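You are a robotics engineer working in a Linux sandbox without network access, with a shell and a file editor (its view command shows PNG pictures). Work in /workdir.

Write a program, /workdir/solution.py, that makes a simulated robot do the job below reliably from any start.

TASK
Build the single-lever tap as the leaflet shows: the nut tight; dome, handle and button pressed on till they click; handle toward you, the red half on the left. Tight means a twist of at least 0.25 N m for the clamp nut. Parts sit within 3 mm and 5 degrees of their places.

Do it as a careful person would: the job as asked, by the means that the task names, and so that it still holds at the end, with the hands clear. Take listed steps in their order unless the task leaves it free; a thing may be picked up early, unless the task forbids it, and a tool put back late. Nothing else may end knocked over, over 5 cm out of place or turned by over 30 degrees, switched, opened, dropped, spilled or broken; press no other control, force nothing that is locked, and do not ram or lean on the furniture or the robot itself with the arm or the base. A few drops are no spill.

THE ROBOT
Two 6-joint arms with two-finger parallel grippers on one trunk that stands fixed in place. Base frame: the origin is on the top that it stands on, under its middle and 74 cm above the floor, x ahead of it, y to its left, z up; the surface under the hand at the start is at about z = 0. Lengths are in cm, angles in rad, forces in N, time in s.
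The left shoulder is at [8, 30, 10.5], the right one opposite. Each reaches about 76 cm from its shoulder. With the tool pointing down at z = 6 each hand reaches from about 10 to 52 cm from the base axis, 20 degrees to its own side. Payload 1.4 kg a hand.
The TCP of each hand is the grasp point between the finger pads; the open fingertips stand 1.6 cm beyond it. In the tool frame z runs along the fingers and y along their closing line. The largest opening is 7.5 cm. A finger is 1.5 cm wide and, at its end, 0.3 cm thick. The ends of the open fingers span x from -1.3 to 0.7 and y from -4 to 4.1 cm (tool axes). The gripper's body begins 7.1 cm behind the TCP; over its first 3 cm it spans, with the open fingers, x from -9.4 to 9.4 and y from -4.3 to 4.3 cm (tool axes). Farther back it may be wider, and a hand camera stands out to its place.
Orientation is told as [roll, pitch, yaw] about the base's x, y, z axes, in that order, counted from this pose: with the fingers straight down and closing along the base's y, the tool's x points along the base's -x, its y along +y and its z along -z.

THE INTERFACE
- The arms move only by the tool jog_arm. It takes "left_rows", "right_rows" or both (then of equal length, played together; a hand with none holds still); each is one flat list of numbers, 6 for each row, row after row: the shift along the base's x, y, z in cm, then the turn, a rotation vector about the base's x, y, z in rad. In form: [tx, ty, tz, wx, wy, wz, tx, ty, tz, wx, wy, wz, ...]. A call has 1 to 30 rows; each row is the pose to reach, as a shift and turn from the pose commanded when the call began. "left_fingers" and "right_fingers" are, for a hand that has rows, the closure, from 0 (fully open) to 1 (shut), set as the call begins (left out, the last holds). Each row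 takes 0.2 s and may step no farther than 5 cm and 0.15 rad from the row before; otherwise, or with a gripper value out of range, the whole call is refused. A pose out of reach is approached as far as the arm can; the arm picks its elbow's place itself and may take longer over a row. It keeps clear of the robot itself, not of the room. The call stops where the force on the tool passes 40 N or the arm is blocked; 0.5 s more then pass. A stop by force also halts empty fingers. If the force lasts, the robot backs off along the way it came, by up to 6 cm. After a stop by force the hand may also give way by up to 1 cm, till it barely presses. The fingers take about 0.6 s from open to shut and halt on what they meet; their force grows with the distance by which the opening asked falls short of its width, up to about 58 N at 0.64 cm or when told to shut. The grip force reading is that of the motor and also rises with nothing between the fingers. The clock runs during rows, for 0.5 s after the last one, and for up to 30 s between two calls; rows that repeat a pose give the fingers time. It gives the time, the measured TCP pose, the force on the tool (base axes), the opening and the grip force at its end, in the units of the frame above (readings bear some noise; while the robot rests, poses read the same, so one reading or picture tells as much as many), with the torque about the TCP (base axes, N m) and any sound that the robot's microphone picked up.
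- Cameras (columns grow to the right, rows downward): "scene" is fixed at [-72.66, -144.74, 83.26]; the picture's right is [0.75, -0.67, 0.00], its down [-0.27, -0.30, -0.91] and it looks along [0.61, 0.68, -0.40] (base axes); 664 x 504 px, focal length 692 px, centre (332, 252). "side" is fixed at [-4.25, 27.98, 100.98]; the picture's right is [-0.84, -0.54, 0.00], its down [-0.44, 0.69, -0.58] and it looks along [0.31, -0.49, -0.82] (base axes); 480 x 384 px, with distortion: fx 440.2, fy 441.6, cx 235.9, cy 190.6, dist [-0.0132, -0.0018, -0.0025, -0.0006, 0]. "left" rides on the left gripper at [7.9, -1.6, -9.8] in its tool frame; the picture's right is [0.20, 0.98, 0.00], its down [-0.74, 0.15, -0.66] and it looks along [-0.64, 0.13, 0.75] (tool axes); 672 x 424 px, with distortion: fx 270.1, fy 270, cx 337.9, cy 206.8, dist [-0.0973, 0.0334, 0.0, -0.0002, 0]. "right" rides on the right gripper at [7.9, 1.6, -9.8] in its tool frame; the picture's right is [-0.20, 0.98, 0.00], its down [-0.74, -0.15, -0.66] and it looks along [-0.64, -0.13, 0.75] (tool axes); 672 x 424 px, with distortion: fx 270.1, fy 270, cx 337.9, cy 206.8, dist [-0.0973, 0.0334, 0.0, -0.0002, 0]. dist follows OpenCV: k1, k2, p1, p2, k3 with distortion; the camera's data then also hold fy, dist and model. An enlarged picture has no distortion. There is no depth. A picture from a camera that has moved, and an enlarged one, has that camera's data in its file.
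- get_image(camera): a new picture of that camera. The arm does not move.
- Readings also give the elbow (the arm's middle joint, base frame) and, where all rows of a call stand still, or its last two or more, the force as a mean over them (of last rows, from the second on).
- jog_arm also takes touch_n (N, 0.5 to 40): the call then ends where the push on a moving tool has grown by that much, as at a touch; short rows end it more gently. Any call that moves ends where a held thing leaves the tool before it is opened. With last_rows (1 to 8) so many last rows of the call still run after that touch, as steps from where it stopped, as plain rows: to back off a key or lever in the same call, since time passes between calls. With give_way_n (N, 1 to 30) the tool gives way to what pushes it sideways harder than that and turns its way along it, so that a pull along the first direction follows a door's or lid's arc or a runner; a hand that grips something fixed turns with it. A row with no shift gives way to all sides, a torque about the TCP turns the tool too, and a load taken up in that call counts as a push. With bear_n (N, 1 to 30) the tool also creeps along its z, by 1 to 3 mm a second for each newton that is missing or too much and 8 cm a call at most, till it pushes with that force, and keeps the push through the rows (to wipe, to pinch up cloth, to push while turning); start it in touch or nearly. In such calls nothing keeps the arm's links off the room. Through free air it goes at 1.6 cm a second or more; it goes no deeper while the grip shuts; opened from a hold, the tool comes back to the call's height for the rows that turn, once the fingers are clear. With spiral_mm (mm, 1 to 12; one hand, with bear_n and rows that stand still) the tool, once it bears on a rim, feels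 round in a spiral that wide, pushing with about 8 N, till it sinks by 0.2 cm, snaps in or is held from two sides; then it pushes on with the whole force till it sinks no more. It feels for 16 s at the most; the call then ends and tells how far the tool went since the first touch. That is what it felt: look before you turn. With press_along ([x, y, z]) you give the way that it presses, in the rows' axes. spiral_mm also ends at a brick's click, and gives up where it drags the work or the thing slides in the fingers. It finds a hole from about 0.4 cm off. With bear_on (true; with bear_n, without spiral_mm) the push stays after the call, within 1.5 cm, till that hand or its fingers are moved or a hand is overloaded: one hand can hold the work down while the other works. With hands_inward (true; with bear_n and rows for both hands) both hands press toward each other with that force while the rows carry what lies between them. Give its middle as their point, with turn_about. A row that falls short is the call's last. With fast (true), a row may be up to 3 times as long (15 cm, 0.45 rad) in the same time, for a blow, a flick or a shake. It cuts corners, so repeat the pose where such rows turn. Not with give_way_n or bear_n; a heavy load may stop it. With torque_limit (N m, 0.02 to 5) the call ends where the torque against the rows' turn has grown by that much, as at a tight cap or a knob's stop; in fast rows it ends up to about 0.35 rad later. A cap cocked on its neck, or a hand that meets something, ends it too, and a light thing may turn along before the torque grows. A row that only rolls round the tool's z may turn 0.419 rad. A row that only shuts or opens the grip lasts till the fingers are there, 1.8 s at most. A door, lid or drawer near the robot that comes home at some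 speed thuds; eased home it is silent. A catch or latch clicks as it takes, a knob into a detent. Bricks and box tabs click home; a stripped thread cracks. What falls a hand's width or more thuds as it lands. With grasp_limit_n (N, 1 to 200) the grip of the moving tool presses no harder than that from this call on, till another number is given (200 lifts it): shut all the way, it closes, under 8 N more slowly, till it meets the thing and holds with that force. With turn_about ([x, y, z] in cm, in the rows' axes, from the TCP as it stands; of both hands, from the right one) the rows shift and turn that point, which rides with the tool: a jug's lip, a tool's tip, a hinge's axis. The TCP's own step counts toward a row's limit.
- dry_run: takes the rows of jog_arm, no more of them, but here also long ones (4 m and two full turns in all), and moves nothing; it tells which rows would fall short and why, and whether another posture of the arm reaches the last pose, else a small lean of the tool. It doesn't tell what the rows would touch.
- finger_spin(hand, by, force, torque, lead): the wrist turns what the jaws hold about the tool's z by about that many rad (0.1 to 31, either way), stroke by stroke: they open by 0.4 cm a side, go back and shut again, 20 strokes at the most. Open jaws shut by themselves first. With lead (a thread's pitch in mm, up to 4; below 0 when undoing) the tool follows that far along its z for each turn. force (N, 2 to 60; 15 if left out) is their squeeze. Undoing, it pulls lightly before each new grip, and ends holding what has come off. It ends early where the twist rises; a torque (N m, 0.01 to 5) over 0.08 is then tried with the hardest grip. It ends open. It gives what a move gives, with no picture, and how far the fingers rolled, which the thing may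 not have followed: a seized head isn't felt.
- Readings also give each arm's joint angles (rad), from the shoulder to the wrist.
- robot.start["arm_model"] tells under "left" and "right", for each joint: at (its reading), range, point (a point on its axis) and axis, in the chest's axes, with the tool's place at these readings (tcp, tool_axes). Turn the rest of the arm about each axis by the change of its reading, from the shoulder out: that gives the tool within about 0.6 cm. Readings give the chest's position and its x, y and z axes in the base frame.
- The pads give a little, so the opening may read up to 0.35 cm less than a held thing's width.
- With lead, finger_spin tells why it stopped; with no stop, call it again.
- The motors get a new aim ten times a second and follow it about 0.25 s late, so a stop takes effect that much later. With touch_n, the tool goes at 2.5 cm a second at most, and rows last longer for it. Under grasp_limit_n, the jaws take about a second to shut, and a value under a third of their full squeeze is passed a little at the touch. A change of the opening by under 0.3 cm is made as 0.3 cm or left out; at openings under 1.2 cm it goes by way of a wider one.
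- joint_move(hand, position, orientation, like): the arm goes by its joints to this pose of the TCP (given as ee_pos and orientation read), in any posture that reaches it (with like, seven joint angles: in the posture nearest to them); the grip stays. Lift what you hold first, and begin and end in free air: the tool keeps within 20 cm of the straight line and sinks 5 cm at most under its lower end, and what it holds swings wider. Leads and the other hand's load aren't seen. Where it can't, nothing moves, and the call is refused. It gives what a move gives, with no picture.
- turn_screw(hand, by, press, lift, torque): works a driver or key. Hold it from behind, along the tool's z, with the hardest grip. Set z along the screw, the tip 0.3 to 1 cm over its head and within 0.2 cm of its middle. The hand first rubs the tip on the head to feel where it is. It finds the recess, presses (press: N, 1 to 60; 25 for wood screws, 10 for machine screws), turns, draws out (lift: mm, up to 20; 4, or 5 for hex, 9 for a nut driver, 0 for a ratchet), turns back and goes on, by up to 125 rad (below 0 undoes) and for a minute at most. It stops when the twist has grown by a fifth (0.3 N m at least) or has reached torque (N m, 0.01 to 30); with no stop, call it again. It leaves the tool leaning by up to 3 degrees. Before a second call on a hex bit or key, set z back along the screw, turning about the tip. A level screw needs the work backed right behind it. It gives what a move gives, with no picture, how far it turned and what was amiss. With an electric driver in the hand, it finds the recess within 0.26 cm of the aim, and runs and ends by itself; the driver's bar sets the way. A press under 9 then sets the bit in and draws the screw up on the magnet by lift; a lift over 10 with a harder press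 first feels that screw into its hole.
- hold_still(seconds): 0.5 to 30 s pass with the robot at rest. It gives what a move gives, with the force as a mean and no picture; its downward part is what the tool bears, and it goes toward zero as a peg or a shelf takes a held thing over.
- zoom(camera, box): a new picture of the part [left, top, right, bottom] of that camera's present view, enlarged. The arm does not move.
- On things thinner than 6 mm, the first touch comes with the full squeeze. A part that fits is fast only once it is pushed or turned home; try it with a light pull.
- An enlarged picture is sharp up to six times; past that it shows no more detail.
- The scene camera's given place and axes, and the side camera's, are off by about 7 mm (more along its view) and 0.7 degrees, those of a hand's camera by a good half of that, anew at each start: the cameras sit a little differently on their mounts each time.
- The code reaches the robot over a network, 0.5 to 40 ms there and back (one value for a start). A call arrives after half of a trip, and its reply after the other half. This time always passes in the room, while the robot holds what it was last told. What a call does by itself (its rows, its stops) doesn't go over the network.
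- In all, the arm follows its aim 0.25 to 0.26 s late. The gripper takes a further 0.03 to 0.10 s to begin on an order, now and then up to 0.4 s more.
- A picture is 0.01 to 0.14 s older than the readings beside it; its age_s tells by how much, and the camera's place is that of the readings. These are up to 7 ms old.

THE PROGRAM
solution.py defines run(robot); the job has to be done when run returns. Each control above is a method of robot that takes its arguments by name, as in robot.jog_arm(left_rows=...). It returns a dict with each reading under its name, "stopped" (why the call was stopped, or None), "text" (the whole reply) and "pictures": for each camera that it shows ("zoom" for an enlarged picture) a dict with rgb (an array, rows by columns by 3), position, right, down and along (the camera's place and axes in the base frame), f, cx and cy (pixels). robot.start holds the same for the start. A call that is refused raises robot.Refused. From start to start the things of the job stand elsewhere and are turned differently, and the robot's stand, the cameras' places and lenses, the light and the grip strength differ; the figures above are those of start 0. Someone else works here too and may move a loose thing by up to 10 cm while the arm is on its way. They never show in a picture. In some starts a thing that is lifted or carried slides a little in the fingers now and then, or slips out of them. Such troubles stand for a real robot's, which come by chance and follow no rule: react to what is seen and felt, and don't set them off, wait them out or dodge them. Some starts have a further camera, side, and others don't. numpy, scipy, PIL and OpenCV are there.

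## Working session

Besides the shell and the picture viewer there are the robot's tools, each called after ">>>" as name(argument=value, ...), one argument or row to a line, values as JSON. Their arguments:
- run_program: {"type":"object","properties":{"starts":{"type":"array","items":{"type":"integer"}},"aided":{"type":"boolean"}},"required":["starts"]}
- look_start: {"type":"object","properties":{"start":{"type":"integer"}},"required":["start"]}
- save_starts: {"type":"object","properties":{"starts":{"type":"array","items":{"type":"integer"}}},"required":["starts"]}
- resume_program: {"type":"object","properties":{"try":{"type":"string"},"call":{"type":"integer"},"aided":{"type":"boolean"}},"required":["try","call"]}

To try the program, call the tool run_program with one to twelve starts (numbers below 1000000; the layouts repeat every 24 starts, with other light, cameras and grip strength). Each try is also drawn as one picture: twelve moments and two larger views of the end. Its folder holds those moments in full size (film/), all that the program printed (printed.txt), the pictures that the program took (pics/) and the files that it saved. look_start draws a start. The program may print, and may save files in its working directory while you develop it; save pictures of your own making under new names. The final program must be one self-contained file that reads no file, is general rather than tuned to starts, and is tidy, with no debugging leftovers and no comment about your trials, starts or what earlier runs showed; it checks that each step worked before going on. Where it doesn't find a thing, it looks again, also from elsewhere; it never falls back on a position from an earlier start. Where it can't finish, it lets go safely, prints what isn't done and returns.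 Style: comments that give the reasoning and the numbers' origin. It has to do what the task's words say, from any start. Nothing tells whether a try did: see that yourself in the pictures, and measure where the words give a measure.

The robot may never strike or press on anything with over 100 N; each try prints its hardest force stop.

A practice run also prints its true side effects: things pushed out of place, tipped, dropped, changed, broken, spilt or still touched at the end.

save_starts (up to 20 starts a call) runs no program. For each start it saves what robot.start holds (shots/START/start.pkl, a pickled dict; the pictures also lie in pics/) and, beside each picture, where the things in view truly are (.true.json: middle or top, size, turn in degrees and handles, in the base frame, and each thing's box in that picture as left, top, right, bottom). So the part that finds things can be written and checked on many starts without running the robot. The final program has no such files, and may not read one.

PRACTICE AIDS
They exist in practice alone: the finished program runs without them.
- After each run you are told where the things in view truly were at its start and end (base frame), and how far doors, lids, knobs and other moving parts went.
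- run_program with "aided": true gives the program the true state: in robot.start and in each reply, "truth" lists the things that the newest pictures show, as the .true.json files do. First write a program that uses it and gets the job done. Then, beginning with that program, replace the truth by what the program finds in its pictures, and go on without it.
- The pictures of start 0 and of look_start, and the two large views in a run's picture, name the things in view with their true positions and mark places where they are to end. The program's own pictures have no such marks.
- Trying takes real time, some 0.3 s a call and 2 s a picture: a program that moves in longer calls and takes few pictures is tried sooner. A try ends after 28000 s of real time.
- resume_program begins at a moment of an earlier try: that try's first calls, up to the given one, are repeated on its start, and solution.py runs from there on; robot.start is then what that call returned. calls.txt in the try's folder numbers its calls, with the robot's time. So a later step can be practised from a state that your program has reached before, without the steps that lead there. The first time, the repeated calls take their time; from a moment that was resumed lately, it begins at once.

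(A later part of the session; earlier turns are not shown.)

View /workdir/runs/061_start8072/film.png

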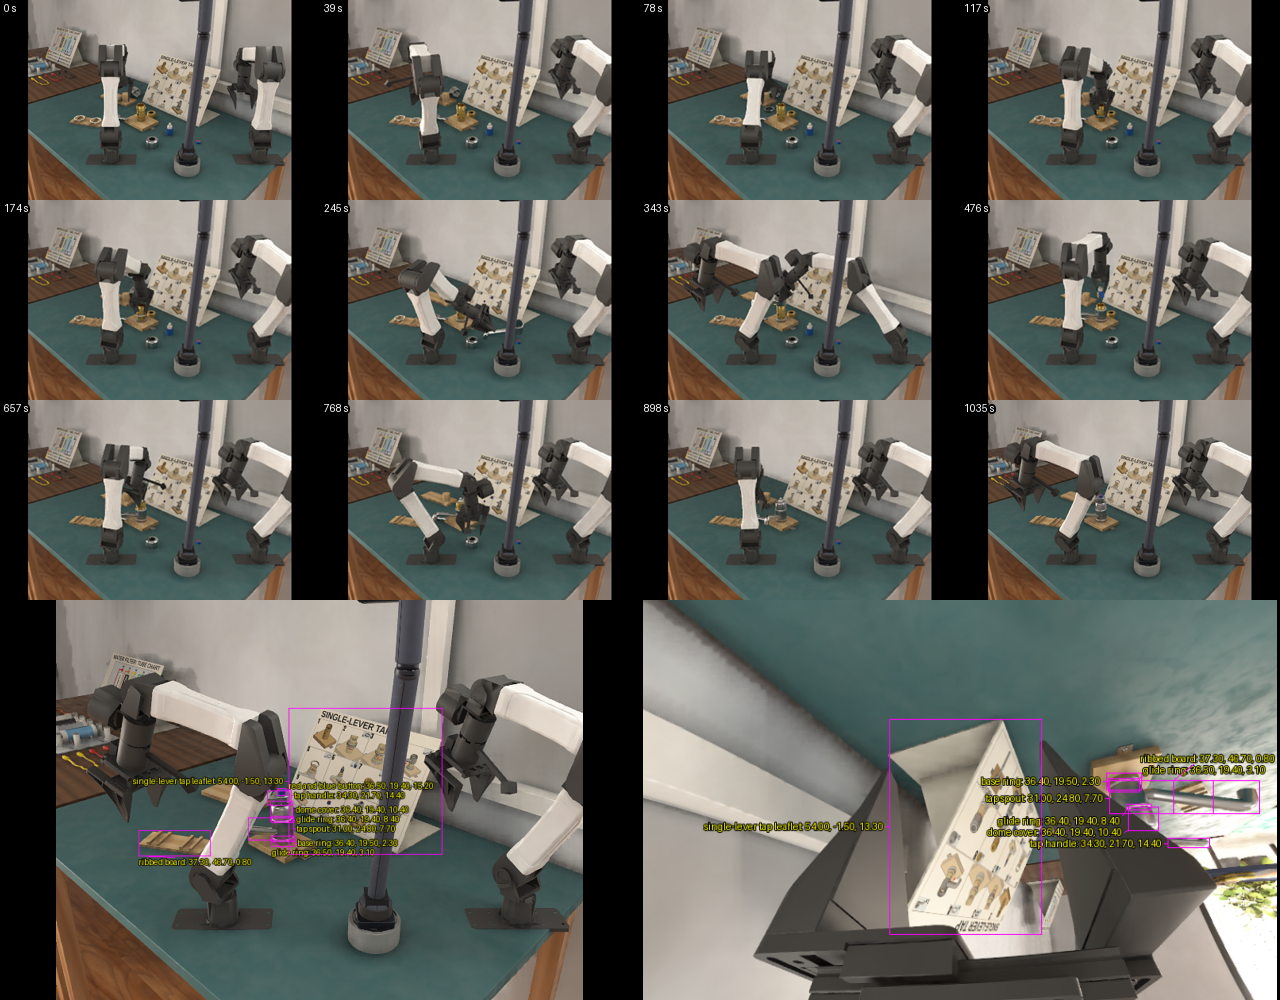

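```bash
cd /workdir; cmp solution.py /tmp/final_c21c.py && echo same; for d in runs/059_* runs/061_*; do cmp -s $d/solution.py solution.py && s=same || s=DIFF; echo "$d $s clicks=$(grep -ci click $d/calls.txt) thud=$(grep -ci thud $d/calls.txt) crack=$(grep -ci crack $d/calls.txt) :: $(tr '\n' '|' < $d/printed.txt | cut -c1-420)"; done; head -c 700 runs/061_start8072/calls.txt; grep -n "def tighten" -A75 solution.py | head -120
```

```text
same
runs/059_start8047 same clicks=0 thud=0 crack=0 :: base ring: the fingers didn't shut on the base ring|dome: stopped in row 5 (right hand): the arm was blocked; the commanded pose is now the measured one|The tap is built.|
runs/059_start8052 same clicks=0 thud=0 crack=0 :: The tap is built.|
runs/059_start8053 same clicks=0 thud=0 crack=0 :: The tap is built.|
runs/059_start8054 same clicks=0 thud=0 crack=0 :: handle: the handle isn't where it was|The tap is built.|
runs/059_start8055 same clicks=0 thud=0 crack=0 :: The tap is built.|
runs/059_start8056 same clicks=0 thud=0 crack=0 :: cartridge: the cartridge isn't where it was|The tap is built.|
runs/059_start8057 same clicks=0 thud=0 crack=0 :: handle: the fingers met something on their way to the handle|handle: the handle isn't where it was|The tap is built.|
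runs/059_start8058 same clicks=0 thud=0 crack=0 :: The tap is built.|
runs/059_start8059 same clicks=0 thud=0 crack=0 :: nut: stopped in row 6 (left hand): the held thing left the tool; the commanded pose is now the measured one|handle: stopped in row 30 (left hand): the held thing left the tool; the commanded pose is now the measured one|The tap is built.|
runs/059_start8060 same clicks=0 thud=0 crack=0 :: The tap is built.|
runs/059_start8061 same clicks=0 thud=0 crack=0 :: The tap is built.|
runs/059_start8062 same clicks=0 thud=0 crack=0 :: The tap is built.|
runs/061_start8063 same clicks=0 thud=0 crack=0 :: spout: the fingers didn't shut on the spout|spout: the spout isn't where it was|The tap is built.|
runs/061_start8064 same clicks=0 thud=0 crack=0 :: button: the fingers didn't shut on the button|The tap is built.|
runs/061_start8065 same clicks=0 thud=0 crack=0 :: The tap is built.|
runs/061_start8066 same clicks=0 thud=0 crack=0 :: base ring: stopped in row 9 (left hand): the held thing left the tool; the commanded pose is now the measured one|The tap is built.|
runs/061_start8067 same clicks=0 thud=0 crack=0 :: The tap is built.|
runs/061_start8068 same clicks=0 thud=0 crack=0 :: The tap is built.|
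runs/061_start8069 same clicks=0 thud=0 crack=0 :: button: stopped in row 12 (right hand): the held thing left the tool; the commanded pose is now the measured one|The tap is built.|
runs/061_start8070 same clicks=0 thud=0 crack=0 :: The tap is built.|
runs/061_start8072 same clicks=0 thud=0 crack=0 :: base ring: the fingers didn't shut on the base ring|spout: stopped in row 10 (left hand): the held thing left the tool; the commanded pose is now the measured one|handle: stopped in row 7 (left hand): the held thing left the tool; the commanded pose is now the measured one|The tap is built.|
runs/061_start8073 same clicks=0 thud=0 crack=0 :: handle: the handle isn't where it was|The tap is built.|
runs/061_start8074 same clicks=0 thud=0 crack=0 :: The tap is built.|
runs/061_start8075 same clicks=0 thud=0 crack=0 :: The tap is built.|
1 3.2 s jog_arm
2 5.7 s jog_arm
3 5.7 s get_image
4 6.0 s zoom
5 7.1 s zoom
6 7.3 s zoom
7 9.2 s zoom
8 9.6 s zoom
9 10.2 s zoom
10 10.4 s zoom
11 10.9 s zoom
12 12.0 s zoom
13 12.6 s get_image
14 18.9 s jog_arm
15 18.9 s get_image
16 20.2 s zoom
17 22.2 s zoom
18 22.6 s zoom
19 23.3 s zoom
20 24.6 s zoom
21 27.5 s jog_arm
22 27.5 s get_image
23 28.6 s zoom
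24 29.2 s zoom
25 29.4 s zoom
26 29.7 s zoom
27 39.3 s jog_arm
28 42.8 s jog_arm
29 42.8 s get_image
30 43.2 s zoom
31 46.6 s jog_arm
32 46.6 s get_image
33 47.2 s zoom
34 49.6 s jog_arm
35 52.2 s jog_arm
36 52.2 s zoom
37 55.3 s jog_arm
38 58.6 s jog_arm
39 61.2 s jog_arm
40 62.9 s jog_arm
41 64.6 s jog_arm
42 66.3 s jog_arm
43 68.6 s jo2742:    def tighten(self):
2743-        """Screws the nut down stroke by stroke. It is tight when two grips in a row find it so."""
2744-        step, arm = self.step, self.arm
2745-        z, wide = (step.seat + step.halt) / 2, step.part.width + LETTING_GO
2746-        turns = np.arange(-11, 12) * 0.2
2747-        barred = turns[self.cost_at(np.array([self.tool_at(z, turn) for turn in turns]), wide) > 2]
2748-        end, start = barred[barred < -0.5].max(initial=-2.2) + 0.2, barred[barred > 0.5].min(initial=2.2) - 0.2
2749-        turn, twists, was_tight, turned = 0.0, [], False, 0.0
2750-        # The thread takes three turns, and its start may be up to one turn away.
2751-        while turned < 6 * 2 * math.pi:
2752-            before = turn
2753-            turn, tight = self.stroke(z, turn, end, twists)
2754-            self.play(z, 0.0, [turn], tremor=0)
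2755-            if tight and was_tight:
2756-                step.secured = True
2757-                return
2758-            was_tight, turned = tight, turned + before - turn
2759-            arm.set_opening(wide)
2760-            back = min(start, max(end + 1.2, 0.4)) if tight else start
2761-            self.play(z, 0.0, np.linspace(turn, back, int(abs(back - turn) / 0.12) + 3), tremor=0.6)
2762-            turn = back
2763-            arm.set_opening(0)
2764-            if abs(arm.opening - arm.held_width) > 0.4:
2765-                raise Setback("the fingers didn't shut on the nut")
2766-        raise Setback("the nut doesn't get tight")
2767-
2768-    def finish(self):
2769-        """Brings home a part that has slid on, and lets go of it."""
2770-        step = self.step
2771-        if step.kind == "nut":
2772-            self.tighten()
2773-        elif step.part.click:
2774-            self.press()
2775-        elif step.halt <= step.seat:
2776-            self.play(step.halt, [2, 4, 6, 6, 6, 3, 0])
2777-        let_go(self.cell, self.arm, step.home(yaw_of(self.target)))
2778-
2779-    def swivel(self):
2780-        turn = wrap(yaw_of(inv(self.goal(self.height)) @ self.arm.held_pose))
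2781-        self.play(self.height, 0.0, np.r_[np.linspace(turn, 0, int(abs(turn) / 0.05) + 2), [0] * 4])
2782-        let_go(self.cell, self.arm, self.target)
2783-
2784-
2785-# ------------------------------------------------------------------ the steps
2786-def lose(thing, T):
2787-    """Notes that a part has fallen from the pose T, and has to be searched for."""
2788-    thing.T = flat_pose(T[0, 3], T[1, 3], 0, yaw_of(T)) @ SET_DOWN[thing.kind][0]
2789-    thing.quality, thing.blur, thing.tumbled = 0.0, 5.0, True
2790-
2791-
2792-def recover(cell):
2793-    """Empties the hands after a setback, and notes where the part has got to."""
2794-    for arm in cell.arms:
2795-        if arm.held is None:
2796-            continue
2797-        thing, T = arm.held, arm.held_pose
2798-        on_tap, lost = inv(cell.tap) @ T, arm.opening < max(arm.held_width - 0.8, 0.25)
2799-        # No loose part lies within the tap's board.
2800-        over_tap = norm(on_tap[:2, 3]) < 5
2801-        if lost:
2802-            arm.load = 0.0
2803-            arm.take_up_load()
2804-        if over_tap and on_tap[2, 3] < PARTS[thing.kind].entry - 0.3:
2805-            arm.line(arm.true_pose())
2806-            let_go(cell, arm, flat_pose(0, 0, on_tap[2, 3], yaw_of(on_tap)))
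2807-        elif lost:
2808-            arm.held = None
2809-            lose(thing, T)
2810-            if over_tap:
2811-                cell.stack[thing] = flat_pose(0, 0, PARTS[thing.kind].entry, yaw_of(on_tap))
2812-            arm.line(shifted(arm.true_pose(), 2 * UP))
2813-            # Should it still hang by an edge, it comes down here, where it will be looked for.
2814-            arm.set_opening(arm.held_width)
2815-        else:
2816-            if over_tap:
2817-                arm.line(shifted(arm.true_pose(), max(stack_top(cell) + 1.5 - T[2, 3], 0) * UP))
```

```bash
cd /workdir; grep -n "secured" solution.py; awk '/    def press\(self\)/,/    def tighten/' solution.py
```

```text
1395:    A part that is screwed or clicks is `secured` once that has been felt or heard. The `whim` grows
1402:        self.thing, self.secured, self.whim, self.unfound = None, kind != "nut" and not self.part.click, 0.0, 0
2717:            step.secured = self.cell.clicks > self.clicks
2718:        if not step.secured:
2719:            step.secured = self.play(step.seat, [-2, -5, -5, -5], tremor=0.5) < pressed + 0.45
2756:                step.secured = True
2926:        if sits_home(cell, step) and step.secured:
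    def press(self):
        """Pushes harder till the click is heard. Without one, a pull of 5 N tells whether the part holds."""
        step = self.step
        try:
            # The arm stops by itself at 40 N.
            for force in np.linspace(0.6 * step.part.click, min(1.3 * step.part.click + 10, 36), 5):
                self.play([step.halt] * 3, force, tremor=0.5)
                if self.cell.clicks > self.clicks:
                    break
            pressed = self.play(step.seat, np.linspace(force, 0, 4), tremor=0.5)
        finally:
            step.secured = self.cell.clicks > self.clicks
        if not step.secured:
            step.secured = self.play(step.seat, [-2, -5, -5, -5], tremor=0.5) < pressed + 0.45
            self.play(step.seat, [0, 3, 3, 0], tremor=0.5)

    def stroke(self, z, turn, end, twists):
        """Turns the nut clockwise till `end` or till it is tight; gives where it ended, and whether tight.

        The joints' friction shows in the twist, so only what it has beyond its usual value counts.
        Tight is then 0.45 N m, well over the 0.25 asked for, or a lasting 0.3 where the pads slip.
        """
        beyond = [0.0] * 3
        while turn > end:
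            # Near the end the twist grows by 2.3 N m a radian.
            start, turn = turn, max(turn - (0.24 if beyond[-1] < 0.18 else 0.07), end)
            self.play(z, 4.0, [(start + turn) / 2, turn], tremor=0)
            twists.append(self.arm.reading("wrist_torque")[2])
            beyond.append(twists[-1] - np.clip(np.median(twists), 0, 0.3))
            if min(beyond[-2:]) > 0.45 or np.median(beyond[-4:]) > 0.3:
                return turn, True
            if norm(gap(self.arm.held_pose, self.goal(z))[:2]) > 0.6:
                # Slipping pads walk off the nut sideways, so they need a new grip.
                return turn, sorted(beyond[-6:])[-2] > 0.3
        return turn, False

    def tighten(self):
```

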